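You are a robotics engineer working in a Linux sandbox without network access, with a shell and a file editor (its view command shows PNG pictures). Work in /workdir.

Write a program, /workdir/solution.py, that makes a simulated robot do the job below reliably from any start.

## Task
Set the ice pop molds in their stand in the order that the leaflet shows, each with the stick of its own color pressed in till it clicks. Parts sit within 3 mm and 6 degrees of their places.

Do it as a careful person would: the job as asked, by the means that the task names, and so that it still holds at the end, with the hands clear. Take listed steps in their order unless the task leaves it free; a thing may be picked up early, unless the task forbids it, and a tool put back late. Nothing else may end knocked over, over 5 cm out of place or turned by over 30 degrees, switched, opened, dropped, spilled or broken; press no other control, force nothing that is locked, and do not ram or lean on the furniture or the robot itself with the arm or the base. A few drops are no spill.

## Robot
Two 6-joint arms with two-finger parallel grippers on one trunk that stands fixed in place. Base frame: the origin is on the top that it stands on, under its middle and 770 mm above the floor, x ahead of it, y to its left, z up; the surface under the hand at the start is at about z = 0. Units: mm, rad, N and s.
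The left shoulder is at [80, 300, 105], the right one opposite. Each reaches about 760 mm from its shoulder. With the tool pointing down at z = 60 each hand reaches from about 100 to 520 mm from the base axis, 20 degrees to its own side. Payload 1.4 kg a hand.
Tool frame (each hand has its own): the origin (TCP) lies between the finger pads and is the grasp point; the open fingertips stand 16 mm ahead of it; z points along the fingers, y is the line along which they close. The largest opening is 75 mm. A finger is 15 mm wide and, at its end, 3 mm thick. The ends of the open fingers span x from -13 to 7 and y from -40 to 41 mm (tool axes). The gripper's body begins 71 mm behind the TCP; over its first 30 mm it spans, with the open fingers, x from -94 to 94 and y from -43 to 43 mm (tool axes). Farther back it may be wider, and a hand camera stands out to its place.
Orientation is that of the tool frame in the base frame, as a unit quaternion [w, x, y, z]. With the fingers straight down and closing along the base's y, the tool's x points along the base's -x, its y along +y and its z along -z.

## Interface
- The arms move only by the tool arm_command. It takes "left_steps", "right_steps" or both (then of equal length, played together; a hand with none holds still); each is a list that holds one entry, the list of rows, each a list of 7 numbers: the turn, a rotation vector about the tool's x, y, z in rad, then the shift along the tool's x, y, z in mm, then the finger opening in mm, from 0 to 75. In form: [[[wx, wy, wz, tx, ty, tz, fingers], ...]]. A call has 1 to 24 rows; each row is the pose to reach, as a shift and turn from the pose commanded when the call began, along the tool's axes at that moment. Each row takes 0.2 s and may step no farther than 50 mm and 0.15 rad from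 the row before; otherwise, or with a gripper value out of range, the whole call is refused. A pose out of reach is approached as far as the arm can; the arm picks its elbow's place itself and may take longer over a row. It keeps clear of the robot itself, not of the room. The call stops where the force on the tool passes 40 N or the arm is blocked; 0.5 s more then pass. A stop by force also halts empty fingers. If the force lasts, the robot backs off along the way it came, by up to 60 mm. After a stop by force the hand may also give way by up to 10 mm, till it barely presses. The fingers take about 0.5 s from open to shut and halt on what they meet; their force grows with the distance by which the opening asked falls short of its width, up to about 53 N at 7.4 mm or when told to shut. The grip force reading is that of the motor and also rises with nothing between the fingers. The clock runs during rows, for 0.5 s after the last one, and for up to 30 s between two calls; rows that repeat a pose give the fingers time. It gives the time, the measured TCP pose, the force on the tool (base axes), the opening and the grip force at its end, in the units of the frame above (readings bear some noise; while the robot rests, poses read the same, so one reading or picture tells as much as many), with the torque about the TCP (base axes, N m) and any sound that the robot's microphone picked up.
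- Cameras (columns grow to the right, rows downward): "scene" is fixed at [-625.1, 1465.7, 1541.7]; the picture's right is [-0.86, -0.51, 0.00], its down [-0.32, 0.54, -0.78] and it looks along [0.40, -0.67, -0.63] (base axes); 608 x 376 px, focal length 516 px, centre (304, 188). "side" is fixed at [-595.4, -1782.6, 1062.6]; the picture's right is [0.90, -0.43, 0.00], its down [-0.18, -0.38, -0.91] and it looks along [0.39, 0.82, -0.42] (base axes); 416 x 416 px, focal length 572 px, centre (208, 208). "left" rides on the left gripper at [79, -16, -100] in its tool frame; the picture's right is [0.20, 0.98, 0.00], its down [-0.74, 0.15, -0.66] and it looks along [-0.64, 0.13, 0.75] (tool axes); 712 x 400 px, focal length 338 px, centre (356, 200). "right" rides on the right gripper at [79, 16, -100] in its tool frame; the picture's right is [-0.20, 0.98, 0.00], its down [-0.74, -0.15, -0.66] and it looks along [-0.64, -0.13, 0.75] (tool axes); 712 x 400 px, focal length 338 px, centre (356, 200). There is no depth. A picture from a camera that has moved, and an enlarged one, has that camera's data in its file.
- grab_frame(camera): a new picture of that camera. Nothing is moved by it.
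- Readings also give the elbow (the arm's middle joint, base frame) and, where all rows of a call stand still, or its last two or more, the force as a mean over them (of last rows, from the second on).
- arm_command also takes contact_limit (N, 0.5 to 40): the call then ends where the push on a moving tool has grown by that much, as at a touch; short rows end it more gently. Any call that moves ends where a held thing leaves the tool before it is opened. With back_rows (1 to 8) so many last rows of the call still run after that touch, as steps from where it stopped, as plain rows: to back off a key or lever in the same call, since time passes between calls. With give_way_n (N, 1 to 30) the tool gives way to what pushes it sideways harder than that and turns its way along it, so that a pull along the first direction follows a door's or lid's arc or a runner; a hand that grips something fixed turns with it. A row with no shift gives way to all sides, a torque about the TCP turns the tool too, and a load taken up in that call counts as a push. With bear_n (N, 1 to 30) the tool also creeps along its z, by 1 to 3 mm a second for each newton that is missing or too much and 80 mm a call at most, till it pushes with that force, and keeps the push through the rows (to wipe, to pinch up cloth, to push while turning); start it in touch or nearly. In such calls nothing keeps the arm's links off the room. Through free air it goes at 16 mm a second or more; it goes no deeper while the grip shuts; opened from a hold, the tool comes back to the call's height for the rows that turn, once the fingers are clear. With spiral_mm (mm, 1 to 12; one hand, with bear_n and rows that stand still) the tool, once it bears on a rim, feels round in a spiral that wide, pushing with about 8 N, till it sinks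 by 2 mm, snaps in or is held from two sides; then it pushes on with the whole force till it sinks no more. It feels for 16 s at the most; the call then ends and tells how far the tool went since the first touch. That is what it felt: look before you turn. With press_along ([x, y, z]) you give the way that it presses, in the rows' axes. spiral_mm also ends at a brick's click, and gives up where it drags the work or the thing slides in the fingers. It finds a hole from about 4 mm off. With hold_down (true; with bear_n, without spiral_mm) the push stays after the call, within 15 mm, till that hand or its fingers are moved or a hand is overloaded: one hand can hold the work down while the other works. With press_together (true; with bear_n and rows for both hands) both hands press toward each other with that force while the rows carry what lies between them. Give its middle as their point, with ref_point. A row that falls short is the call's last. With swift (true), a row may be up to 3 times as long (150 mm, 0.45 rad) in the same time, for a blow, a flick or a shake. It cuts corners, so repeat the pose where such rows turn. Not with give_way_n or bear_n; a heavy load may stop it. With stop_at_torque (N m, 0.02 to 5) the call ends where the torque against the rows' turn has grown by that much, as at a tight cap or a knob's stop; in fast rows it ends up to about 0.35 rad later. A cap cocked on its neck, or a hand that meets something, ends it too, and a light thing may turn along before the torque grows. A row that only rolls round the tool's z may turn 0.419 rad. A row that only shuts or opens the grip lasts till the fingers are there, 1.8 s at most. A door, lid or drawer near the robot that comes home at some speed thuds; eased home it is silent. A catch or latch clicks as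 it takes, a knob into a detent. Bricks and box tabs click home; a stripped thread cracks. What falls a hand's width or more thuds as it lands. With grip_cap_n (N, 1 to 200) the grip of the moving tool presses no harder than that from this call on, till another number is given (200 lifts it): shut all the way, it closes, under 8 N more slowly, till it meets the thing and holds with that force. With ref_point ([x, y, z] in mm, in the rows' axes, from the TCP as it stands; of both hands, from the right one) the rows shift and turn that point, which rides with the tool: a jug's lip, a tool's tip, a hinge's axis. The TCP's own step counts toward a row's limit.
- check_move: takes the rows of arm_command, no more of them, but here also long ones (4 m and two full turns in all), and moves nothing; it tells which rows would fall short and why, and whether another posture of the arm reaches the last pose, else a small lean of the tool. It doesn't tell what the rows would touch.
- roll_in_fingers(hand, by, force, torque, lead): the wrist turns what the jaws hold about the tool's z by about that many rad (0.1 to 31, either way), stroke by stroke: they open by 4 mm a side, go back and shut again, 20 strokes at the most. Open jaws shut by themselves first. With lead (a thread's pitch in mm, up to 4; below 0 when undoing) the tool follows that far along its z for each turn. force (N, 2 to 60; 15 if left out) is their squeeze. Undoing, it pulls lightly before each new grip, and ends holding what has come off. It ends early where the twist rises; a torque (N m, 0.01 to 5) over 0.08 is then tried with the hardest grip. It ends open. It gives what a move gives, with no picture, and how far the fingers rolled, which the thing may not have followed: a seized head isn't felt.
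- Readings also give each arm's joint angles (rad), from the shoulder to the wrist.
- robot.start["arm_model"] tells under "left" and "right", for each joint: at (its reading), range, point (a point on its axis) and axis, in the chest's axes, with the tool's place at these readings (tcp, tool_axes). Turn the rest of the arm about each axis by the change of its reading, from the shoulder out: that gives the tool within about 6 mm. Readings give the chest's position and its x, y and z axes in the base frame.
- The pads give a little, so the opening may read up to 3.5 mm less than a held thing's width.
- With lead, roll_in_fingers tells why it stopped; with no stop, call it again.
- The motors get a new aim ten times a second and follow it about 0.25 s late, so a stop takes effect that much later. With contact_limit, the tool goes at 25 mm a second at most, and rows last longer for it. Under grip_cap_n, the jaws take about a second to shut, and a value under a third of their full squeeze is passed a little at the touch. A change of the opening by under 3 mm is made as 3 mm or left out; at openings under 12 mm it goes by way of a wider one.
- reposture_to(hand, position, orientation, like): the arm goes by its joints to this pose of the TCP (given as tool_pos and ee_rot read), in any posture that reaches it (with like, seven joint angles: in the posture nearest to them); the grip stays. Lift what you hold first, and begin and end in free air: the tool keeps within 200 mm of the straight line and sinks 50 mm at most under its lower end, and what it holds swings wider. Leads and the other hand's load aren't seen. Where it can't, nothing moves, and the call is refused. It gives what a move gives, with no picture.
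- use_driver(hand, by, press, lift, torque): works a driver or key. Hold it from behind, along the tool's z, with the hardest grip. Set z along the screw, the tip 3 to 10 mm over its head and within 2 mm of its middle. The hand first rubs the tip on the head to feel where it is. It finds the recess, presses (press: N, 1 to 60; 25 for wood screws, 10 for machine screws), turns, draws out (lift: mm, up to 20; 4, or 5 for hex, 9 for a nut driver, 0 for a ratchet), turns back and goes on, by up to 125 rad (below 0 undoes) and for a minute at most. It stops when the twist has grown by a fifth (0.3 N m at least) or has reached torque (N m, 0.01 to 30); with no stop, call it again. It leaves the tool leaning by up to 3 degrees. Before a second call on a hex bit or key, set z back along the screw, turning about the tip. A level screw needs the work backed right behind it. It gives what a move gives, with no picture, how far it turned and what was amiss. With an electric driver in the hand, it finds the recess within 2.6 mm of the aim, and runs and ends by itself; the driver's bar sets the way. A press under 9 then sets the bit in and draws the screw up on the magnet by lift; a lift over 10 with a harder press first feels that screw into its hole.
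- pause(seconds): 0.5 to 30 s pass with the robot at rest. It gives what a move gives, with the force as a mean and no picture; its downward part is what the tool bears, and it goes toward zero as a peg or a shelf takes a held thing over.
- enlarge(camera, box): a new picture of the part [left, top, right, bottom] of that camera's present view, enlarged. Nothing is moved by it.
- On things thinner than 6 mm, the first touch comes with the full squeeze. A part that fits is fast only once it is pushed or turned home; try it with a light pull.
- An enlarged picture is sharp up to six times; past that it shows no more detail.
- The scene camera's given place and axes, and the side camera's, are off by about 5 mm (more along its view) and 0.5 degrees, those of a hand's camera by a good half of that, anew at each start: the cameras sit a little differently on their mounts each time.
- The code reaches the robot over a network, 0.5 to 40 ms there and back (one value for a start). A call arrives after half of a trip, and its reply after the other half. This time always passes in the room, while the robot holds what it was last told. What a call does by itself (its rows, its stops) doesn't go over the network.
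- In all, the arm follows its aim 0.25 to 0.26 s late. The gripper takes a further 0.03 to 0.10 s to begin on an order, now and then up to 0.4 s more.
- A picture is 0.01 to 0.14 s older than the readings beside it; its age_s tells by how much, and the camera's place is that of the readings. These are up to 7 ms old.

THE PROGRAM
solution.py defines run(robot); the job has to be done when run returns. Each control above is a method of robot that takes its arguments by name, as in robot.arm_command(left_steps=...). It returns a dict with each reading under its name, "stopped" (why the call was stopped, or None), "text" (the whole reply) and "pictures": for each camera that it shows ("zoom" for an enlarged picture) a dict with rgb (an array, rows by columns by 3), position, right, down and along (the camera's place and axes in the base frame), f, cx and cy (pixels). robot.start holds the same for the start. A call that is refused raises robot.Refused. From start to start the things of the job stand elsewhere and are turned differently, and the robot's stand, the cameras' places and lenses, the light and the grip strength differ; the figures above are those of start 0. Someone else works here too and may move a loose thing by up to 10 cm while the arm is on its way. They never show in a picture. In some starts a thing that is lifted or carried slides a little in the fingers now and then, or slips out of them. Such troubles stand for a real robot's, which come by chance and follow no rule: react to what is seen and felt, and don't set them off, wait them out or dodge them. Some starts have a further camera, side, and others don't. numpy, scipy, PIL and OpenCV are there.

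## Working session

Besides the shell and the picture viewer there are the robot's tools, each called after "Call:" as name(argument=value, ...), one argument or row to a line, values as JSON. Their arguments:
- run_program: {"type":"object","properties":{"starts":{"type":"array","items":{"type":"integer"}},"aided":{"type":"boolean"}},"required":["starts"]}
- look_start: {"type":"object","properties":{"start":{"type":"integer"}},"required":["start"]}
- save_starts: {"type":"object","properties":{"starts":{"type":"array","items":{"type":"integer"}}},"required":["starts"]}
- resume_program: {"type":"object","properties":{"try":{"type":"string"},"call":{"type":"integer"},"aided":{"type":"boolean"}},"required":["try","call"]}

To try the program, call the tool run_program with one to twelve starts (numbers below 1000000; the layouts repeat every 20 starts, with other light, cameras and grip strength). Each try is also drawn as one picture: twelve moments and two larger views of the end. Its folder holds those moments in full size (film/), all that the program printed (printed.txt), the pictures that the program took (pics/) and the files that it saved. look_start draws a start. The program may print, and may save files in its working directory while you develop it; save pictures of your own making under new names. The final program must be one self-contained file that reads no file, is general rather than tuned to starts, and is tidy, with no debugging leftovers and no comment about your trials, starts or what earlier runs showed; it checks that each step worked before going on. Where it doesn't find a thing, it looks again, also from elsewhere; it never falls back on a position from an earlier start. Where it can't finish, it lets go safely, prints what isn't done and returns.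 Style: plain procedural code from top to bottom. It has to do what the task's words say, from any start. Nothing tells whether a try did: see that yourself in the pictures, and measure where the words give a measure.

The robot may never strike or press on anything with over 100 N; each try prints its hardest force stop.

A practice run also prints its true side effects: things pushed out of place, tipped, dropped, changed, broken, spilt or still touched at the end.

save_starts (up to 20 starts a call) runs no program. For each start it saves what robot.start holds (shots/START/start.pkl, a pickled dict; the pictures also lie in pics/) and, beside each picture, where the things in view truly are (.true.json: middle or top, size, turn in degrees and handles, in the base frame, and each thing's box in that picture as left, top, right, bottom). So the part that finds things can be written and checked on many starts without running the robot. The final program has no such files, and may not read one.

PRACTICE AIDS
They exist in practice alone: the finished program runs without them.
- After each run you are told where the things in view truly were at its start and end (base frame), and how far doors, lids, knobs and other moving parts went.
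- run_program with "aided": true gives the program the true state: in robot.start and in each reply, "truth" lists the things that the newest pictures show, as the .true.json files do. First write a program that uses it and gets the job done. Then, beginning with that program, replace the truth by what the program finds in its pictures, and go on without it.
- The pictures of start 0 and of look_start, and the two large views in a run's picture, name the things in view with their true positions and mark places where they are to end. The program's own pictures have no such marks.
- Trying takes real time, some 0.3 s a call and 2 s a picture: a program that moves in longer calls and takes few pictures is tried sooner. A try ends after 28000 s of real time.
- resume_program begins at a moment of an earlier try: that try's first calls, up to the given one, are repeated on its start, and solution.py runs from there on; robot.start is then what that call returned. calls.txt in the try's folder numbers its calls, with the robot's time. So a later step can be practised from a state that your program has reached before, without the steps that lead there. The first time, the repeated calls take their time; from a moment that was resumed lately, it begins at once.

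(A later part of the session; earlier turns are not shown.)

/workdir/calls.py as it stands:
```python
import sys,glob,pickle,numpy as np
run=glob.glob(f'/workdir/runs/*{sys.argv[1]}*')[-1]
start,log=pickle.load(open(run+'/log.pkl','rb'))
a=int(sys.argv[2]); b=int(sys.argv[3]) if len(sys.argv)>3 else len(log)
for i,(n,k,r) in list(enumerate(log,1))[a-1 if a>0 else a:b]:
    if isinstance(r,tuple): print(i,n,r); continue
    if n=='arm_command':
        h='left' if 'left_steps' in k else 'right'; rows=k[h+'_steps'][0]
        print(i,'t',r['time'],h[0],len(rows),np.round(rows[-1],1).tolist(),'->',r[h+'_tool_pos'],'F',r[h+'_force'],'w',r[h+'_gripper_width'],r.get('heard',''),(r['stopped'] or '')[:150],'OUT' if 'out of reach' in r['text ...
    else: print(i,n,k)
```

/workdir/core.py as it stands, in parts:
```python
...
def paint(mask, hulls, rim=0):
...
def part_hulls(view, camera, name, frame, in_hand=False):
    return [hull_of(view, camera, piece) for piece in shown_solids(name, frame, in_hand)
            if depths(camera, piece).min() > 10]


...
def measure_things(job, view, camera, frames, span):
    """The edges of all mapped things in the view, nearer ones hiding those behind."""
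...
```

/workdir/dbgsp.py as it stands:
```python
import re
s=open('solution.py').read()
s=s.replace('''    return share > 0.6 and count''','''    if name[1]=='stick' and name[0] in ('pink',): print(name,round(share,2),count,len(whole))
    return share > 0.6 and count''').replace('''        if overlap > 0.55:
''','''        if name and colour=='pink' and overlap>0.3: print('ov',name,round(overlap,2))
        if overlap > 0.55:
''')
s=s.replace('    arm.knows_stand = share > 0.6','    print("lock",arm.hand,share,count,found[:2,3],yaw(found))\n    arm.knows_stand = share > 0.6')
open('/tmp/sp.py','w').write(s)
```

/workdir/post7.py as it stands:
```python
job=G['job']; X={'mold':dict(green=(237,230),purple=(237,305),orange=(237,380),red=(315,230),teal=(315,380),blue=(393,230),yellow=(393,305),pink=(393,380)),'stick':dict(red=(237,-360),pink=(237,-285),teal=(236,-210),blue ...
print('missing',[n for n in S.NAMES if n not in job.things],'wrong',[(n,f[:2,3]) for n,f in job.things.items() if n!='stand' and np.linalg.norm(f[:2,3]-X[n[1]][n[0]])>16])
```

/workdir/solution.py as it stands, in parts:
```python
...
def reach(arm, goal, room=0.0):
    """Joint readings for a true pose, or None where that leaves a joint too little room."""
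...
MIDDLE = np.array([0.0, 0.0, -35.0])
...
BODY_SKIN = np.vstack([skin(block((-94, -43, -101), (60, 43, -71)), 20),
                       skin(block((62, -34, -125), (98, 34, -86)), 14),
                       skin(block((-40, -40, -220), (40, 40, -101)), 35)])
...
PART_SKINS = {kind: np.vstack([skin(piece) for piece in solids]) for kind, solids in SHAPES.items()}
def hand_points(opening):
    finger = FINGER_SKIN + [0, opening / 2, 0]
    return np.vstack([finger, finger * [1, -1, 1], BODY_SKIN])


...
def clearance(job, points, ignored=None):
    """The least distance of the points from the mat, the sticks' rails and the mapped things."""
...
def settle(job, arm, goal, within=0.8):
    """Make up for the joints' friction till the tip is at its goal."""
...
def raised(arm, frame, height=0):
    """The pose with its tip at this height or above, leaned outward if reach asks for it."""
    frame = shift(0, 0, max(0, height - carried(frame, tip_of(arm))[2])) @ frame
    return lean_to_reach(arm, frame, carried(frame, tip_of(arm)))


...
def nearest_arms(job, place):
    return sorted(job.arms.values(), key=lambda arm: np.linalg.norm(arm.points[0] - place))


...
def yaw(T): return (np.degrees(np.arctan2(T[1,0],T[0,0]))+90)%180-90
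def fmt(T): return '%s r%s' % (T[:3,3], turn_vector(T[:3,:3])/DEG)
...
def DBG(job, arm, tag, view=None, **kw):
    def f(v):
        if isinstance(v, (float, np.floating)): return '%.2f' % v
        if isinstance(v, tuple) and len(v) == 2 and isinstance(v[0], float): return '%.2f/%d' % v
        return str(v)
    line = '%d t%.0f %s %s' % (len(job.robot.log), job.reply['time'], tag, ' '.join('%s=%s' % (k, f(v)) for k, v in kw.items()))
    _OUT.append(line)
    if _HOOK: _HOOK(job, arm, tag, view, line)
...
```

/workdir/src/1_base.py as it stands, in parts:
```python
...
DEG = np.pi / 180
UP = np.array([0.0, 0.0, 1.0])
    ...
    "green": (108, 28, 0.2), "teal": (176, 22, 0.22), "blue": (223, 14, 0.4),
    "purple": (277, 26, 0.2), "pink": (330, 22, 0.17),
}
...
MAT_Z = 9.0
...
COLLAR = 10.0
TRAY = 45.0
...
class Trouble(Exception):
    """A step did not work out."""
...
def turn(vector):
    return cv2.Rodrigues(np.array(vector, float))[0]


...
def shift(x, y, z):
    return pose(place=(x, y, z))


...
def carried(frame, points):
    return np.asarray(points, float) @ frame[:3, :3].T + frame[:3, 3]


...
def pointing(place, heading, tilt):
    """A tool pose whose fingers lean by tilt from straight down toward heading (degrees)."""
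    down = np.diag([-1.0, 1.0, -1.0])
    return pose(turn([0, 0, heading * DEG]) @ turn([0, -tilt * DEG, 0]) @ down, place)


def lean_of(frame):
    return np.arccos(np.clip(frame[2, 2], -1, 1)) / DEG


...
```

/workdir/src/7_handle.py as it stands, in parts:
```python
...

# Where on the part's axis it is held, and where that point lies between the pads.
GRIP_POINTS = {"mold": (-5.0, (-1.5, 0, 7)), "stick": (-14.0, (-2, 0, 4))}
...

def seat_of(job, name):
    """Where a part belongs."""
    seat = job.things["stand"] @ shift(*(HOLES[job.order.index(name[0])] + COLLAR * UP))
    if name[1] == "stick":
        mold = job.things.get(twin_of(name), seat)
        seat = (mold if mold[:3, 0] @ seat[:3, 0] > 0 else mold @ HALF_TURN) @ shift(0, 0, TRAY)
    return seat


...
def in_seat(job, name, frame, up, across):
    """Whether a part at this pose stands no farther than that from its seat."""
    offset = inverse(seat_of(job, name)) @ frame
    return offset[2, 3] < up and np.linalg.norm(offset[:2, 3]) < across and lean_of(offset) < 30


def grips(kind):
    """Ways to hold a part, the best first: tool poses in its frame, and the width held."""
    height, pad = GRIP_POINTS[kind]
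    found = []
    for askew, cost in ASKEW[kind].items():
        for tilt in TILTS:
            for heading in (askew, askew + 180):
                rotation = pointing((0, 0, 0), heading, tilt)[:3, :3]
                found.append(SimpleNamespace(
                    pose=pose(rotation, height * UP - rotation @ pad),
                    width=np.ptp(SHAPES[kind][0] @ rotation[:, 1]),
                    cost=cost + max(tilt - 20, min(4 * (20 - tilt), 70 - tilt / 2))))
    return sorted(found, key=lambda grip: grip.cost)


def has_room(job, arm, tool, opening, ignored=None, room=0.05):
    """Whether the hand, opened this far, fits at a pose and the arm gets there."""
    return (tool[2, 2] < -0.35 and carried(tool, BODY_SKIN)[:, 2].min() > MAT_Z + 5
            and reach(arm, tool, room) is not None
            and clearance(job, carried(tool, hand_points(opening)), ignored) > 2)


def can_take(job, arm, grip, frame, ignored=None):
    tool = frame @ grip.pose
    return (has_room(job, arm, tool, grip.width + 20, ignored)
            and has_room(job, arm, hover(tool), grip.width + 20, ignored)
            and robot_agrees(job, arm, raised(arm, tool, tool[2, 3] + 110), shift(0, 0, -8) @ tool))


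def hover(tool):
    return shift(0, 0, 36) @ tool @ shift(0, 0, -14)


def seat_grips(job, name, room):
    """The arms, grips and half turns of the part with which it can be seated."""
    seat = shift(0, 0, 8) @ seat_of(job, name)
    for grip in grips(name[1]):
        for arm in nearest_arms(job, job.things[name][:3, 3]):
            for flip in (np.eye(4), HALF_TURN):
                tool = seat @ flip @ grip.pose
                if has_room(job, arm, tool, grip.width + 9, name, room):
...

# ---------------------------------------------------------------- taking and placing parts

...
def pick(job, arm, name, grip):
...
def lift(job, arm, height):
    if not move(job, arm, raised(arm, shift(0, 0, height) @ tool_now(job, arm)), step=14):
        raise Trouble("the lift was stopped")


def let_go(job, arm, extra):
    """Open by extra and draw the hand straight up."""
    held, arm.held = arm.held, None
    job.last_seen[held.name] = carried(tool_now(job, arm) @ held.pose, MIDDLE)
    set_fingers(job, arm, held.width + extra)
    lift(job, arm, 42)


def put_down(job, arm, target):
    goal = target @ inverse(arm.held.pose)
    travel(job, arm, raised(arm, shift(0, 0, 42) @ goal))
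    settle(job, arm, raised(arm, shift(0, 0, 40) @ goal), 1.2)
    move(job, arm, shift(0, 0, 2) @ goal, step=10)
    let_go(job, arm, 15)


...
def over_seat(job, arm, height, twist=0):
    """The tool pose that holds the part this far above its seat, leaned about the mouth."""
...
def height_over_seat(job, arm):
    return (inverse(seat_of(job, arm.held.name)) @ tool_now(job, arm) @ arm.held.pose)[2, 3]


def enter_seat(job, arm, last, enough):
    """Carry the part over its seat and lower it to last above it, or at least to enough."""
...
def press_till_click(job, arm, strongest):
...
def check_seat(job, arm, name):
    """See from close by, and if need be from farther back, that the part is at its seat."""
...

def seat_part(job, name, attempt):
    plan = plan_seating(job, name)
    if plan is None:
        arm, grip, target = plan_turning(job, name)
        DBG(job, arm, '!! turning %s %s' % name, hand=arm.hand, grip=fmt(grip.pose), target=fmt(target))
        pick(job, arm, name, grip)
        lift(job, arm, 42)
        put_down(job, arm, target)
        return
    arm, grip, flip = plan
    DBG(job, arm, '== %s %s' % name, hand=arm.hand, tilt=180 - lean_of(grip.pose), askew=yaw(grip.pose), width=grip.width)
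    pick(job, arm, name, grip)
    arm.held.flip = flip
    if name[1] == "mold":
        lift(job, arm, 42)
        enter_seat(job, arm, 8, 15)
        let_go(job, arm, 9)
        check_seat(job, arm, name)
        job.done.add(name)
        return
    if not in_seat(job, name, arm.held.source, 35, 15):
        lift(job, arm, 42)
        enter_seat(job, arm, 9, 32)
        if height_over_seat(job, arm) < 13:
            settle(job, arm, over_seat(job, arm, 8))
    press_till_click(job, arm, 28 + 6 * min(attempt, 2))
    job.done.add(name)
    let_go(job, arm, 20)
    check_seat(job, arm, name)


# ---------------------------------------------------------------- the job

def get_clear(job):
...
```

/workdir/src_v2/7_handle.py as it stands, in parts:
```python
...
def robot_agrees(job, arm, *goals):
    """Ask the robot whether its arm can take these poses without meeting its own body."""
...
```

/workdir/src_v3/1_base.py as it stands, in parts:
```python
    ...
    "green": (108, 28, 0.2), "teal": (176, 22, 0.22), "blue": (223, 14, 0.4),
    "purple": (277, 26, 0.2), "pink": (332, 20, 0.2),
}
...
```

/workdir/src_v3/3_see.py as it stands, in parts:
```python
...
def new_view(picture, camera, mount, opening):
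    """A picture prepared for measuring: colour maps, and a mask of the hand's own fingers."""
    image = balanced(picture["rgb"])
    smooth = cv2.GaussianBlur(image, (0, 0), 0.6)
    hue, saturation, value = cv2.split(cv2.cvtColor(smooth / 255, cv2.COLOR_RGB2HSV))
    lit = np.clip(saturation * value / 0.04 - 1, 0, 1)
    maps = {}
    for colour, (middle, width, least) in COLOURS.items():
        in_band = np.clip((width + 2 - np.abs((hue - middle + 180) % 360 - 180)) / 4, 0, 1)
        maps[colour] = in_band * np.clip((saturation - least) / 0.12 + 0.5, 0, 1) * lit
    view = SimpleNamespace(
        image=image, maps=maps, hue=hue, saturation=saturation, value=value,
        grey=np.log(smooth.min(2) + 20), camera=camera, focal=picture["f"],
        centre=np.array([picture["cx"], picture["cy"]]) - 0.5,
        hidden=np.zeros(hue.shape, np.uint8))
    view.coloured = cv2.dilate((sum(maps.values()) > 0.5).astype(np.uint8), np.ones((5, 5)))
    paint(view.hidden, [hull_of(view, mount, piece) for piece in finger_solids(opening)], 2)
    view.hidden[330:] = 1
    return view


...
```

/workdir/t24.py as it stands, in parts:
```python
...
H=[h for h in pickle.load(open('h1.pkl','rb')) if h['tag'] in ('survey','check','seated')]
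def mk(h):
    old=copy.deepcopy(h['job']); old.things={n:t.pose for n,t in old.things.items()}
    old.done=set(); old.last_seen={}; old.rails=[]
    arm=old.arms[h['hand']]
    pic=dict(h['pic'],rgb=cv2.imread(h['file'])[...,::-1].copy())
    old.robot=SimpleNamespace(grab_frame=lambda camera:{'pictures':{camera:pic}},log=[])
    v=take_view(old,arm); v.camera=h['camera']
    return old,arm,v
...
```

View /workdir/v/a.png

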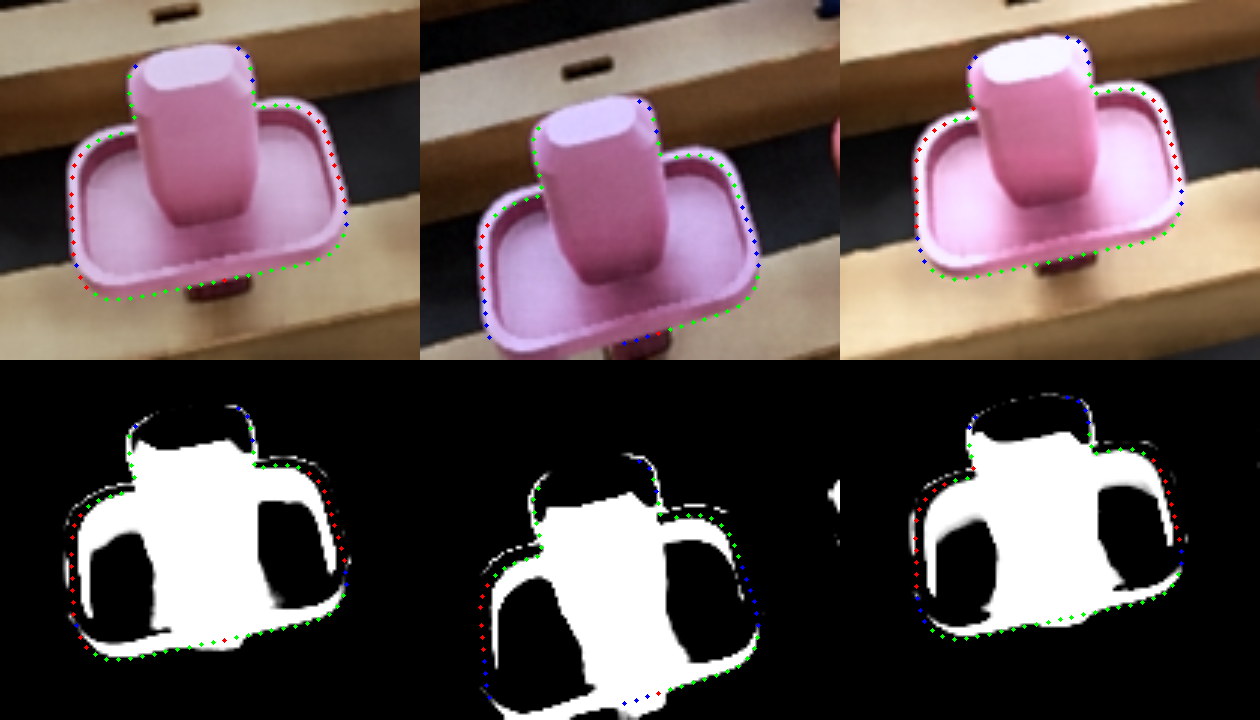

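```bash
cd /workdir && cat > t26.py <<'E'
from t24 import *
D={}
for h in H[::2]:
    job,arm,v=mk(h)
    for n,f in job.things.items():
        if n!='stand' and n[0] in ('pink','purple','blue','red') and np.linalg.norm(f[:3,3]-v.camera[:3,3])<260:
            e=measure_things(job,v,v.camera,job.things,3).get(n)
            if e is None or len(e[0])<50 or e[3].mean()<0.6: continue
            m=paint(np.zeros(v.hue.shape,np.uint8),part_hulls(v,v.camera,n,f)); m=cv2.erode(m,np.ones((3,3)))&(v.hidden==0)
            D.setdefault(n[0],[]).append(np.c_[v.hue[m>0],v.saturation[m>0]])
ims=[]
for c in ('pink','purple','blue','red'):
    A=np.vstack(D[c]); Hh=np.histogram2d(A[:,1],(A[:,0]-200)%360,bins=[50,180],range=[[0,1],[0,180]])[0]
    im=cv2.applyColorMap((np.clip((np.log(Hh+1)-1)/7,0,1)*255).astype(np.uint8),cv2.COLORMAP_INFERNO); im=cv2.resize(im,(900,150),interpolation=0)
    for x in range(0,180,20): cv2.line(im,(x*5,0),(x*5,150),(255,255,255),1); cv2.putText(im,str((x+200)%360),(x*5+2,145),0,0.4,(255,255,255))
    for y in (0.2,0.4): cv2.line(im,(0,int(y*150)),(900,int(y*150)),(120,120,120),1)
    cv2.putText(im,c,(820,20),0,0.6,(255,255,255)); ims.append(im)
cv2.imwrite('v/a.png',np.vstack(ims))
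E
python3 t26.py
```

```text
(no output)
```

View /workdir/v/a.png

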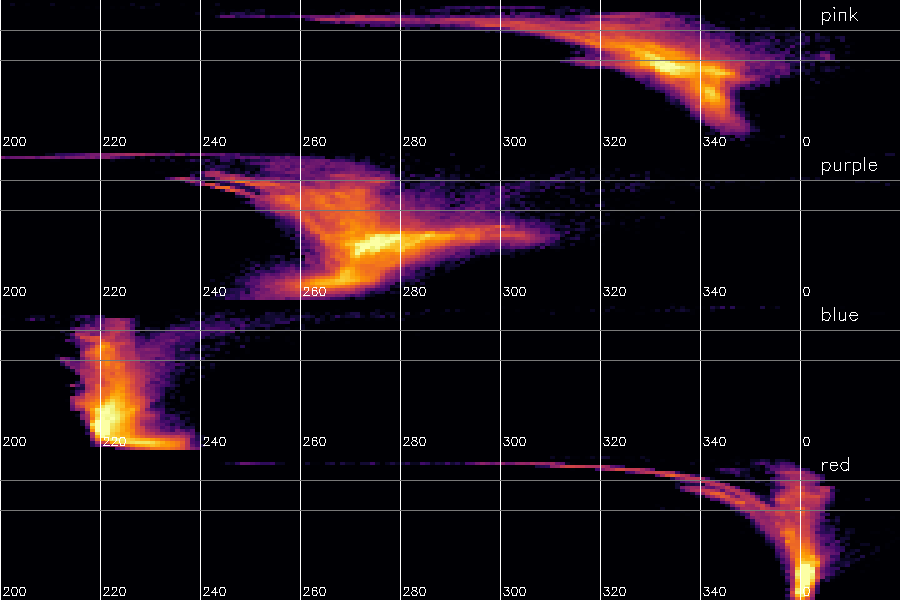

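```bash
cd /workdir && cat > ed.py <<'E'
def sub(p,a,b,new):
    s=open(p).read(); i=s.index(a); j=s.index(b,i) if b else len(s); open(p,'w').write(s[:i]+new+s[j:])
def rep(p,a,b):
    s=open(p).read(); assert a in s,(p,a); open(p,'w').write(s.replace(a,b))
E
python3 - <<'E'
from ed import *
rep('src/3_see.py','''    maps = {}
''','''    lavender = (np.abs(hue - 300) < 16) & (saturation < 0.35) & (value > 0.55)  # Pink in glare.
    hue[lavender], saturation[lavender] = 320, 1.6 * saturation[lavender]
    maps = {}
''')
rep('src/3_see.py','image=image, maps=maps, hue=hue, saturation=saturation, value=value,','image=image, maps=maps, value=value,')
rep('src/1_base.py','"pink": (330, 22, 0.17)','"pink": (332, 20, 0.2)')

sub('src/7_handle.py','# Where on the part','def seat_of','''# Where on a part's axis it may be held, where that point lies between the pads, and a cost.
GRIP_POINTS = {
    "mold": [(-5, (-1.5, 0, 7), 0), (-5, (0, 0, 12), 200), (-40, (-1.5, 0, 7), 300)],
    "stick": [(-14, (-2, 0, 4), 0), (-16, (0, 0, 9), 200)],
}
# Turns of the fingers against the part's wide side, and their costs.
ASKEW = {"mold": {0: 0, 90: 30}, "stick": {0: 0, 15: 7, -15: 7, 25: 13, -25: 13, 90: 40}}
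TILTS = [*np.arange(10, 45, 2.5), *range(45, 121, 5), *range(-120, 10, 10)]
# Ways into a seat, the best first: height of letting go, room for the joints, turns of the part.
ENTRIES = {
    "mold": [(8, 0.05, [0]), (30, 0.05, [0])],
    "stick": [(8, 0.3, [0]), (8, 0.18, [0]), (8, 0.05, [0]), (30, 0.1, [0, 25, -25, 50, -50])],
}
MOUTH = {"mold": COLLAR, "stick": TRAY}
HALF_TURN = np.diag([-1.0, -1.0, 1.0, 1.0])


''')
sub('src/7_handle.py','def grips(kind)','# ---------------------------------------------------------------- taking and','''def grips(kind):
    """Ways to hold a part, the best first: tool poses in its frame, and the width held."""
    found = []
    for height, pad, base_cost in GRIP_POINTS[kind]:
        girth = PART_SKINS[kind][np.abs(PART_SKINS[kind][:, 2] - height) < 7]
        for askew, cost in ASKEW[kind].items():
            for tilt in TILTS:
                plain = askew % 90 == 0 and tilt % 10 == 0
                for heading in (askew, askew + 180) if plain or not base_cost else ():
                    rotation = pointing((0, 0, 0), heading, tilt)[:3, :3]
                    found.append(SimpleNamespace(
                        pose=pose(rotation, height * UP - rotation @ pad), plain=plain,
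                        width=np.ptp(girth @ rotation[:, 1]),
                        cost=base_cost + cost + max(tilt - 20, min(80 - 4 * tilt, 70 - tilt / 2))))
    return sorted(found, key=lambda grip: grip.cost)


def has_room(job, arm, tool, opening, ignored=None, room=0.05):
    """Whether the hand, opened this far, fits at a pose and the arm gets there."""
    return (tool[2, 2] < -0.25 and carried(tool, BODY_SKIN)[:, 2].min() > MAT_Z + 8
            and clearance(job, carried(tool, hand_points(opening)), ignored) > 2
            and reach(arm, tool, room) is not None)


def hover(tool):
    return shift(0, 0, 36) @ tool @ shift(0, 0, -14)


def fits_at(job, arm, grip, frame, ignored=None, room=0.05):
    tool = frame @ grip.pose
    return all(has_room(job, arm, goal, grip.width + 20, ignored, room)
               for goal in (tool, hover(tool)))


def agreed_at(job, arm, grip, frame):
    tool = frame @ grip.pose
    return robot_agrees(job, arm, raised(arm, tool, tool[2, 3] + 90), shift(0, 0, -8) @ tool)


def seating_turn(job, name, arm, grip, height, room, spins):
    """A turn of the part about its axis with which this grip can enter the seat, or None."""
    for spin in (spin + half for spin in spins for half in (0, 180)):
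        flip = pose(turn(spin * DEG * UP))
        frame = seat_of(job, name) @ flip @ shift(0, 0, height)
        if has_room(job, arm, frame @ grip.pose, grip.width + 9, name, room) and agreed_at(
                job, arm, grip, frame):
            return flip
    return None


def plan_seating(job, name):
    """An arm and a grip that suit the part both where it is and at its seat, or None."""
    frame = job.things[name]
    holds = [(arm, grip) for grip in grips(name[1]) for arm in nearest_arms(job, frame[:3, 3])]
    for height, room, spins in ENTRIES[name[1]]:
        for arm, grip in list(holds):
            if not fits_at(job, arm, grip, frame):
                holds = [hold for hold in holds if hold[0] is not arm or hold[1] is not grip]
                continue
            flip = seating_turn(job, name, arm, grip, height, room, spins)
            if flip is not None and agreed_at(job, arm, grip, frame):
                return arm, grip, flip, height
    return None


def resting_poses(job, name):
    """Poses in which a part could be put down on the mat beside the stand, clear of all else."""
    points = PART_SKINS[name[1]]
    spots = [(-110, y, 0) for y in range(-130, 171, 60)]
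    spots += [(x, y, 0) for x in (-100, -35, 30) for y in (230, 290, 350)]
    spots = sorted(carried(job.things["stand"], spots),
                   key=lambda spot: np.linalg.norm(spot - job.things[name][:3, 3]))
    attitudes = {"mold": [(0, 0, 0), (0, 86, 0), (85, 0, 0)], "stick": [(0, 78, 0)]}[name[1]]
    rests = []
    for attitude in attitudes:
        for spot in spots:
            for heading in np.arange(0, 360, 30) * DEG:
                rotation = turn(heading * UP) @ turn(np.array(attitude) * DEG)
                frame = pose(rotation, spot - rotation @ MIDDLE)
                frame[2, 3] += MAT_Z - carried(frame, points)[:, 2].min()
                if clearance(job, carried(shift(0, 0, 12) @ frame, points), name) > 10:
                    rests.append(frame)
    return rests


def first_match(job, name, holds, frames):
    """The first of these holds and part poses that suit each other, or None."""
    for frame in frames:
        for arm, grip in holds:
            for target in (frame, frame @ HALF_TURN):
                if fits_at(job, arm, grip, target, name, 0.12) and agreed_at(job, arm, grip, target):
                    return arm, grip, target
    return None


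def plan_turning(job, name):
    """An arm, a grip and a pose to put the part down in, from which it is seated sooner."""
    frame, rests = job.things[name], resting_poses(job, name)
    holds = [(arm, grip) for grip in grips(name[1]) if grip.plain
             for arm in nearest_arms(job, frame[:3, 3])]
    now = [hold for hold in holds if fits_at(job, *hold, frame) and agreed_at(job, *hold, frame)]
    later = [hold for hold in holds
             if now and seating_turn(job, name, *hold, *ENTRIES[name[1]][-1]) is not None]
    for last_chance in (False, True):
        useful = []
        for rest in rests:
            if first_match(job, name, later, [rest]):
                plan = first_match(job, name, now, [rest])
                if plan:
                    return plan
                useful += [rest] * (lean_of(rest) < 1)
        later = [hold for hold in holds if not last_chance and first_match(job, name, [hold], useful)]
    raise Trouble("no grip suits it")


''')
sub('src/7_handle.py','def seat_part','# ---------------------------------------------------------------- the job','''def seat_part(job, name, attempt):
    """Bring a part to its seat or, if no grip suits that yet, into a better pose."""
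    plan = plan_seating(job, name)
    if plan is None:
        arm, grip, target = plan_turning(job, name)
        DBG(job, arm, '!! turning %s %s' % name, hand=arm.hand, tilt=180 - lean_of(grip.pose), cost=grip.cost, target=fmt(target), tool=fmt(target @ grip.pose))
        pick(job, arm, name, grip)
        lift(job, arm, 42)
        put_down(job, arm, target)
        return
    arm, grip, flip, height = plan
    DBG(job, arm, '== %s %s' % name, hand=arm.hand, tilt=180 - lean_of(grip.pose), askew=yaw(grip.pose), width=grip.width, height=height, flip=yaw(flip), cost=grip.cost)
    pick(job, arm, name, grip)
    arm.held.flip, source = flip, arm.held.source
    if name[1] == "mold" or not in_seat(job, name, source, 35, 15):
        lift(job, arm, 42)
        enter_seat(job, arm, height, height + 7 if name[1] == "mold" else max(32, height + 12))
    if name[1] == "mold":
        let_go(job, arm, 9)
        check_seat(job, arm, name)
        job.done.add(name)
    elif height > 8 or lean_of(source) > 30:
        let_go(job, arm, 20)
    else:
        if 5 < height_over_seat(job, arm) < 13:
            settle(job, arm, over_seat(job, arm, 8))
        press_till_click(job, arm, 28 + 6 * min(attempt, 2))
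        job.done.add(name)
        let_go(job, arm, 20)
        check_seat(job, arm, name)


''')
E
./mk.sh; for s in 4 5 6 8; do SRC=/workdir/solution.py POST=/workdir/post7.py TAG=surveyed python3 rep.py 028_start$s; done; cat freeze.py; python3 -c "
import solution as S
for k in S.SHAPES:
    g=S.grips(k); print(k,len(g),sum(x.plain for x in g),sorted(set(round(x.width,1) for x in g)))"; grep -n "press\|entered\|lowered" runs/028_start7/dbg.txt | sed -n '/^1[2-9][0-9]:3[23]/p' | cut -c1-220 | head -30
```

```text
missing [] wrong []
missing [] wrong []
missing [] wrong []
missing [('pink', 'stick')] wrong []
# freeze.py RUN CALL EXPERIMENT.py : solution.py = core + the job as it was at that call + experiment(job)
import sys,os,subprocess,pickle,base64,zlib
run,call,exp=sys.argv[1:4]
open('/tmp/post.py','w').write('''
import pickle
job=G['job']; n=len(job.robot.log); job.robot=None; job.reply=None
for t in job.things.values():
    for k in list(vars(t)):
        if k=='view': delattr(t,k)
pickle.dump(job,open('/tmp/job.pkl','wb')); print('frozen at call',n)
''')
subprocess.run(['python3','rep.py',run],env=dict(os.environ,STOP=call,POST='/tmp/post.py'))
blob=base64.b64encode(zlib.compress(open('/tmp/job.pkl','rb').read())).decode()
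subprocess.run('./mk.sh')
open('solution.py','a').write('\n'+open(exp).read()+f'''
def run(robot):
    import base64, zlib
    robot = Rec(robot)
    job = _pickle.loads(zlib.decompress(base64.b64decode({blob!r})))
    job.robot, job.reply = robot, robot.start
    try:
        experiment(job)
    except Exception:
        _OUT.append(_tb.format_exc()[-700:]); print(_OUT[-1][-300:])
    robot.save(); open('dbg.txt', 'w').write('\\n'.join(_OUT) + '\\n')
''')
mold 372 300 [np.float64(21.9), np.float64(29.0), np.float64(40.0), np.float64(49.0)]
stick 616 200 [np.float64(12.2), np.float64(21.8), np.float64(21.9), np.float64(22.0), np.float64(22.2)]
134:321 t388 press 22 0 h0=22.40 h=-4.82 F=[0.4, 0.5, 18.8] heard=None stop=None truth=([290.0, 100.0, 101.0], -91.0, 2, [47.0, 155.0])
135:323 t391 press 22 0 h0=0.03 h=-7.59 F=[-0.1, 1.0, 24.0] heard=None stop=None truth=([291.0, 101.0, 100.0], -90.0, 2, [47.0, 154.0])
136:324 t392 press 22 2 h=-7.81 F=[-0.5, 0.8, 24.0] heard=None stop=None truth=([291.0, 101.0, 100.0], -89.0, 2, [46.0, 155.0])
137:325 t393 press 22 4 h=-7.64 F=[-0.9, 4.0, 25.4] heard=None stop=None truth=([292.0, 102.0, 100.0], -87.0, 2, [46.0, 155.0])
138:326 t394 press 22 6 h=-7.65 F=[-1.0, 3.2, 24.5] heard=None stop=None truth=([292.0, 102.0, 101.0], -85.0, 2, [46.0, 155.0])
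139:327 t394 press 22 1 h=-7.87 F=[-0.5, -0.9, 22.1] heard=None stop=None truth=([293.0, 101.0, 100.0], -89.0, 2, [46.0, 155.0])
140:328 t395 press 22 -2 h=-7.81 F=[-0.1, -0.2, 22.5] heard=None stop=None truth=([294.0, 101.0, 100.0], -91.0, 3, [46.0, 155.0])
141:329 t396 press 22 -4 h=-7.71 F=[0.6, 1.6, 24.3] heard=None stop=None truth=([295.0, 101.0, 100.0], -93.0, 3, [46.0, 155.0])
142:330 t397 press 22 -6 h=-7.42 F=[-0.6, 0.5, 23.2] heard=None stop=None truth=([295.0, 100.0, 100.0], -96.0, 3, [46.0, 155.0])
143:331 t398 press 22 -1 h=-7.84 F=[-0.2, 2.3, 24.6] heard=None stop=None truth=([294.0, 101.0, 100.0], -91.0, 3, [46.0, 155.0])
144:333 t401 press 28 0 h0=0 h=-13.35 F=[-0.8, -1.5, 27.4] heard=None stop=None truth=([293.0, 100.0, 101.0], -90.0, 2, [46.0, 155.0])
145:334 t402 press 28 2 h=-13.42 F=[0.0, 1.9, 30.0] heard=None stop=None truth=([293.0, 100.0, 100.0], -88.0, 3, [46.0, 155.0])
146:335 t403 press 28 4 h=-13.54 F=[-3.4, -1.8, 27.4] heard=None stop=None truth=([293.0, 101.0, 100.0], -87.0, 3, [46.0, 155.0])
147:336 t404 press 28 6 h=-13.41 F=[-0.9, -0.2, 28.2] heard=None stop=None truth=([293.0, 101.0, 101.0], -85.0, 2, [46.0, 155.0])
148:337 t404 press 28 1 h=-13.39 F=[1.4, 4.4, 31.3] heard=None stop=None truth=([293.0, 100.0, 100.0], -89.0, 3, [46.0, 155.0])
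149:338 t405 press 28 -2 h=-13.47 F=[-1.2, -1.3, 28.2] heard=None stop=None truth=([294.0, 100.0, 100.0], -92.0, 3, [46.0, 155.0])
150:339 t406 press 28 -4 h=-13.19 F=[0.9, 0.9, 27.4] heard=None stop=None truth=([295.0, 100.0, 100.0], -94.0, 3, [46.0, 155.0])
```

```bash
cd /workdir && sed -n 124,133p runs/028_start7/dbg.txt | cut -c1-200; python3 calls.py 028_start7 311 321 | cut -c1-200;  python3 dbgsp.py; SRC=/tmp/sp.py TAG=surveyed python3 rep.py 028_start8 | tr '\n' ';'; STOP=321 N=4 python3 rep.py 028_start7 'check|held|inhand'
```

```text
297 t358 seated seen=0.84/58 err=[-11.2  -1.    0.3] TRUE ([355.0, -89.0, 96.0], -90.0, 1, [43.0, 150.0])
299 t358 == teal stick hand=right tilt=32.50 askew=15.00 width=22.35
301 t361 check seen=0.79/91 err=[-10.6   0.4   0.1] TRUE ([236.0, -210.0, 66.0], -90.0, 1, [13.0, 119.0])
303 t363 check seen=0.84/104 err=[-10.7   0.4  -0. ] TRUE ([236.0, -210.0, 66.0], -90.0, 1, [13.0, 119.0])
307 t369 held tight=0.88 best=0.98 change=[0. 0. 0. 0. 0. 0.]
307 t369 inhand err=[-9.1  0.3 -0.2] TRUE ([248.0, 94.0, 185.0], -91.0, 2, [131.0, 239.0]) stand=0.78/36 mold=0.76/21 support=0.79
314 t376 entered h=-17.81 err=[-7.3 -0.8  0.6  0.7]
315 t377 lowered h=22.47 err=[-8.5  0.5 -1.1] TRUE ([295.0, 107.0, 120.0], -91.0, 1, [66.0, 173.0])
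317 t381 press 10 0 h0=23.89 h=20.58 F=[-0.8, -1.2, 11.1] heard=None stop=None truth=([294.0, 107.0, 120.0], -91.0, 1, [66.0, 173.0])
319 t384 press 16 0 h0=23.32 h=18.61 F=[-0.5, 1.1, 19.1] heard=None stop=None truth=([295.0, 107.0, 120.0], -91.0, 0, [66.0, 173.0])
311 t 373.1 r 1 [-0.0, -0.0, 0.0, -0.2, 0.8, -0.8, 0.0] -> [292.0, 105.3, 208.6] F [-1.0, -3.0, -2.5] w 21.4   
312 t 373.9 r 1 [-0.0, 0.0, -0.0, 0.5, 0.2, 1.1, 0.0] -> [290.9, 105.9, 207.3] F [-3.9, -8.5, -5.0] w 21.4   
313 t 374.6 r 1 [0.0, -0.0, 0.0, -0.9, -0.6, 0.4, 0.0] -> [292.4, 106.7, 208.3] F [-1.3, -1.6, -2.0] w 21.4   
314 t 375.5 r 2 [0.0, -0.0, -0.0, 11.2, -1.5, 17.5, 0.0] -> [292.2, 106.0, 183.7] F [4.2, 9.5, 4.3] w 21.4   
315 t 377.1 r 5 [-0.0, -0.0, 0.0, 17.7, -0.6, 29.2, 0.0] -> [291.0, 104.8, 162.9] F [-2.0, -4.1, 1.5] w 21.4   
316 t 378.3 r 2 [-0.0, -0.0, 0.0, -6.0, -1.0, -12.1, 0.0] -> [291.3, 104.2, 164.3] F [3.2, 6.5, 3.4] w 21.4   
317 t 380.6 r 9 [0.1, 0.2, -0.1, 40.4, -14.0, 32.6, 0.0] -> [289.9, 104.6, 161.0] F [-0.8, -1.2, 11.1] w 21.4   
318 t 381.6 r 2 [-0.1, -0.1, 0.1, -33.3, 8.7, -36.9, 0.0] -> [290.0, 105.3, 163.7] F [1.6, 4.9, 2.3] w 21.4   
319 t 383.9 r 9 [0.1, 0.2, -0.1, 60.8, -24.8, 44.8, 0.0] -> [289.7, 103.7, 159.1] F [-0.5, 1.1, 19.1] w 21.4   
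320 t 385.3 r 4 [-0.1, -0.2, 0.1, -48.5, 11.3, -55.7, 0.0] -> [292.0, 104.5, 162.8] F [-2.0, -4.6, -2.8] w 21.4   
321 t 387.6 r 9 [0.2, 0.3, -0.1, 83.1, -34.6, 53.4, 0.0] -> [284.2, 97.2, 135.8] F [0.4, 0.5, 18.8] w 21.4   
ov ('pink', 'mold') 0.94;ov ('pink', 'stick') 0.38;ov ('pink', 'stick') 0.52;ov ('pink', 'stick') 0.77;('pink', 'stick') 0.82 28 86;ov ('pink', 'stick') 0.91;('pink', 'stick') 0.56 64 71;ov ('pink', 'stick') 0.38;
```

View /workdir/v/a.png

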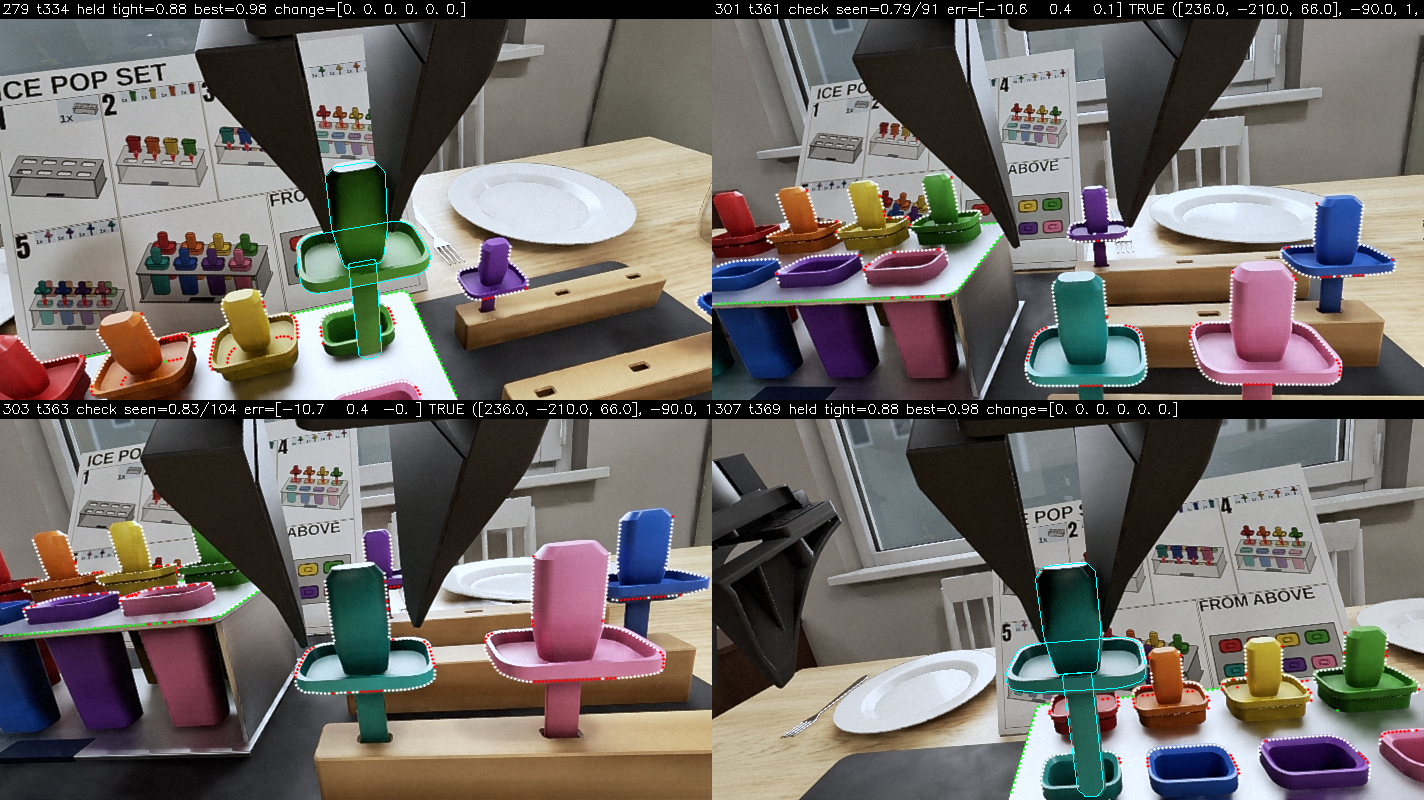

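```bash
cd /workdir && cat > jl.py <<'E'
import sys,glob,pickle,numpy as np
import solution as S
np.set_printoptions(precision=3,suppress=True,linewidth=200)
run=glob.glob(f'/workdir/runs/*{sys.argv[1]}*')[-1]
start,log=pickle.load(open(run+'/log.pkl','rb'))
for i in range(int(sys.argv[2]),int(sys.argv[3])+1):
    n,k,r=log[i-1]
    if n!='arm_command': continue
    h='left' if 'left_steps' in k else 'right'
    print(i,np.array(r[h+'_joint angles'])[S.JOINTS],r[h+'_elbow'],r[h+'_tool_pos'],r[h+'_force'],r[h+'_moment'])
print(np.array(start['arm_model']['right']['range'])[S.JOINTS].T)
E
python3 jl.py 028_start7 308 323; grep -n "lowered" runs/028_start*/dbg.txt | awk -F'h=' '{split($2,a," "); if (a[1]>14) print $0}' | cut -c1-150
```

```text
308 [1.122 0.574 0.721 1.389 1.953 0.791] [131.1, -153.1, 327.1] [289.3, 101.2, 221.8] [-0.5, -2.2, -1.4] [0.06, 0.0, -0.03]
309 [1.121 0.672 0.606 1.464 1.944 0.791] [139.9, -134.0, 312.0] [291.2, 106.5, 206.1] [1.7, 5.3, 3.4] [-0.03, 0.0, -0.02]
310 [1.117 0.674 0.6   1.47  1.944 0.789] [141.0, -134.0, 311.1] [292.5, 104.9, 206.6] [-4.1, -7.7, -6.0] [0.07, -0.05, -0.02]
311 [1.119 0.677 0.588 1.477 1.944 0.791] [141.1, -133.1, 310.9] [292.0, 105.3, 208.6] [-1.0, -3.0, -2.5] [0.02, 0.0, 0.01]
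312 [1.119 0.681 0.585 1.48  1.939 0.785] [141.1, -132.0, 309.9] [290.9, 105.9, 207.3] [-3.9, -8.5, -5.0] [0.03, -0.07, -0.07]
313 [1.117 0.693 0.557 1.492 1.939 0.789] [142.9, -129.9, 307.9] [292.4, 106.7, 208.3] [-1.3, -1.6, -2.0] [0.04, 0.0, -0.02]
314 [1.117 0.602 0.824 1.323 1.939 0.787] [134.2, -148.0, 323.0] [292.2, 106.0, 183.7] [4.2, 9.5, 4.3] [-0.06, 0.03, -0.02]
315 [1.122 0.511 1.063 1.145 1.95  0.791] [125.0, -166.0, 334.9] [291.0, 104.8, 162.9] [-2.0, -4.1, 1.5] [-0.04, 0.0, -0.09]
316 [1.121 0.51  1.061 1.147 1.951 0.792] [125.0, -166.1, 336.1] [291.3, 104.2, 164.3] [3.2, 6.5, 3.4] [-0.05, 0.08, 0.03]
317 [1.124 0.531 1.037 1.171 1.95  0.785] [126.2, -162.0, 333.0] [289.9, 104.6, 161.0] [-0.8, -1.2, 11.1] [-0.04, -0.03, 0.0]
318 [1.127 0.527 1.033 1.169 1.957 0.789] [126.2, -162.0, 333.0] [290.0, 105.3, 163.7] [1.6, 4.9, 2.3] [-0.01, 0.11, -0.03]
319 [1.122 0.534 1.033 1.176 1.943 0.784] [126.9, -161.1, 332.0] [289.7, 103.7, 159.1] [-0.5, 1.1, 19.1] [-0.09, 0.0, -0.01]
320 [1.121 0.531 1.028 1.173 1.95  0.78 ] [127.1, -161.9, 333.1] [292.0, 104.5, 162.8] [-2.0, -4.6, -2.8] [0.08, -0.06, -0.06]
321 [1.122 0.559 1.075 1.185 1.932 0.787] [128.8, -156.0, 329.0] [284.2, 97.2, 135.8] [0.4, 0.5, 18.8] [0.13, -0.1, -0.01]
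322 [1.119 0.548 1.077 1.171 1.936 0.787] [129.0, -158.0, 329.9] [286.9, 98.7, 140.6] [0.1, 0.3, 2.3] [0.05, 0.03, -0.05]
323 [1.127 0.527 1.14  1.124 1.944 0.782] [126.1, -162.0, 332.8] [284.3, 98.3, 132.9] [-0.1, 1.0, 24.0] [-0.28, 0.02, -0.05]
[[-2.583 -1.536  0.035 -1.536  0.035 -2.059]
 [ 3.019  2.059  3.054  1.536  3.107  2.059]]
runs/028_start4/dbg.txt:128:334 t378 lowered h=21.89 err=[ 0.9 -4.5 -1.4 -0.8]
runs/028_start4/dbg.txt:141:364 t417 lowered h=27.13 err=[ 1.4 -3.6 -2.   0.2]
runs/028_start4/dbg.txt:155:394 t455 lowered h=21.44 err=[ 0.1 -2.4 -0.2  1.3]
runs/028_start4/dbg.txt:168:423 t496 lowered h=29.18 err=[ 0.9 -3.7 -2.4 -0.3]
runs/028_start4/dbg.txt:181:457 t538 lowered h=26.37 err=[ 1.3 -3.5 -2.1  0.3]
runs/028_start4/dbg.txt:194:486 t575 lowered h=26.07 err=[ 1.9 -3.9 -2.3  0.4]
runs/028_start5/dbg.txt:141:358 t397 lowered h=28.52 err=[-1.8 -4.1 -1.1  0.6]
runs/028_start5/dbg.txt:153:390 t435 lowered h=26.37 err=[-2.2 -3.2 -2.  -0.6]
runs/028_start5/dbg.txt:179:453 t514 lowered h=21.39 err=[-1.7 -3.7 -0.5  0.4]
runs/028_start5/dbg.txt:192:482 t549 lowered h=26.65 err=[-2.6 -2.7 -2.   0.2]
runs/028_start6/dbg.txt:134:368 t422 lowered h=23.78 err=[-23.2   2.   -0.7] TRUE ([354.0, 43.0, 121.0], -89.0, 2, [67.0, 175.0])
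runs/028_start6/dbg.txt:146:396 t456 lowered h=21.62 err=[-24.9   3.7  -0.7] TRUE ([355.0, -24.0, 119.0], -89.0, 1, [66.0, 173.0])
runs/028_start6/dbg.txt:161:432 t501 lowered h=26.87 err=[-24.6   2.9  -1.5] TRUE ([353.0, -91.0, 125.0], -90.0, 2, [71.0, 179.0])
runs/028_start6/dbg.txt:189:503 t584 lowered h=27.54 err=[-22.8   2.7  -0.6] TRUE ([294.0, 42.0, 125.0], -91.0, 2, [71.0, 180.0])
runs/028_start6/dbg.txt:202:538 t626 lowered h=27.06 err=[-24.7   4.6  -1.1] TRUE ([294.0, -25.0, 125.0], -90.0, 2, [71.0, 179.0])
runs/028_start6/dbg.txt:215:571 t664 lowered h=26.47 err=[-24.5   3.3  -1.8] TRUE ([294.0, -89.0, 125.0], -90.0, 2, [71.0, 179.0])
runs/028_start7/dbg.txt:93:223 t262 lowered h=15.25 err=[-9.7 -1.1 -1.1] TRUE ([355.0, 44.0, 113.0], -90.0, 1, [59.0, 166.0])
runs/028_start7/dbg.txt:105:252 t299 lowered h=27.30 err=[-9.3 -0.9 -1.9] TRUE ([354.0, -23.0, 126.0], -89.0, 2, [72.0, 180.0])
runs/028_start7/dbg.txt:119:285 t341 lowered h=26.53 err=[-9.9 -0.5 -2.5] TRUE ([354.0, -89.0, 126.0], -90.0, 2, [72.0, 179.0])
runs/028_start7/dbg.txt:131:315 t377 lowered h=22.47 err=[-8.5  0.5 -1.1] TRUE ([295.0, 107.0, 120.0], -91.0, 1, [66.0, 173.0])
runs/028_start7/dbg.txt:188:433 t518 lowered h=27.44 err=[-11.9  -0.6  -0.9] TRUE ([295.0, -24.0, 125.0], -88.0, 2, [71.0, 180.0])
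runs/028_start7/dbg.txt:200:461 t551 lowered h=26.26 err=[-11.   -0.8  -2. ] TRUE ([294.0, -90.0, 125.0], -90.0, 1, [71.0, 178.0])
runs/028_start8/dbg.txt:103:2193 t414 lowered h=31.98 err=[-0.5 -0.7 -2.2 -0.1]
runs/028_start8/dbg.txt:107:2204 t425 lowered h=24.97 err=[ 0.1 -1.7 -2.2 -0.3]
runs/028_start8/dbg.txt:119:2232 t461 lowered h=30.91 err=[-1.4 -0.6 -2.3 -0.4]
runs/028_start8/dbg.txt:132:2265 t501 lowered h=21.50 err=[-2.7 -1.  -0.7 -1.8]
runs/028_start8/dbg.txt:145:2296 t540 lowered h=25.69 err=[-3.9  0.2 -2.4 -0.2]
runs/028_start8/dbg.txt:157:2327 t575 lowered h=16.81 err=[-0.8  0.3  0.5 -0.5]
runs/028_start9/dbg.txt:95:235 t280 lowered h=28.11 err=[ 2.2 -0.5 -1.7  0.1]
runs/028_start9/dbg.txt:115:286 t337 lowered h=26.80 err=[ 1.6 -1.3 -1.6 -0.1]
runs/028_start9/dbg.txt:127:316 t372 lowered h=27.83 err=[ 3.3 -1.8 -1.   1.6]
runs/028_start9/dbg.txt:139:346 t411 lowered h=30.52 err=[ 2.2 -1.1 -2.2 -0.2]
runs/028_start9/dbg.txt:152:377 t450 lowered h=27.47 err=[ 1.3 -0.4 -1.1 -0.4]
runs/028_start9/dbg.txt:168:413 t496 lowered h=26.85 err=[ 2.6 -0.6 -1.6 -0.2]
```

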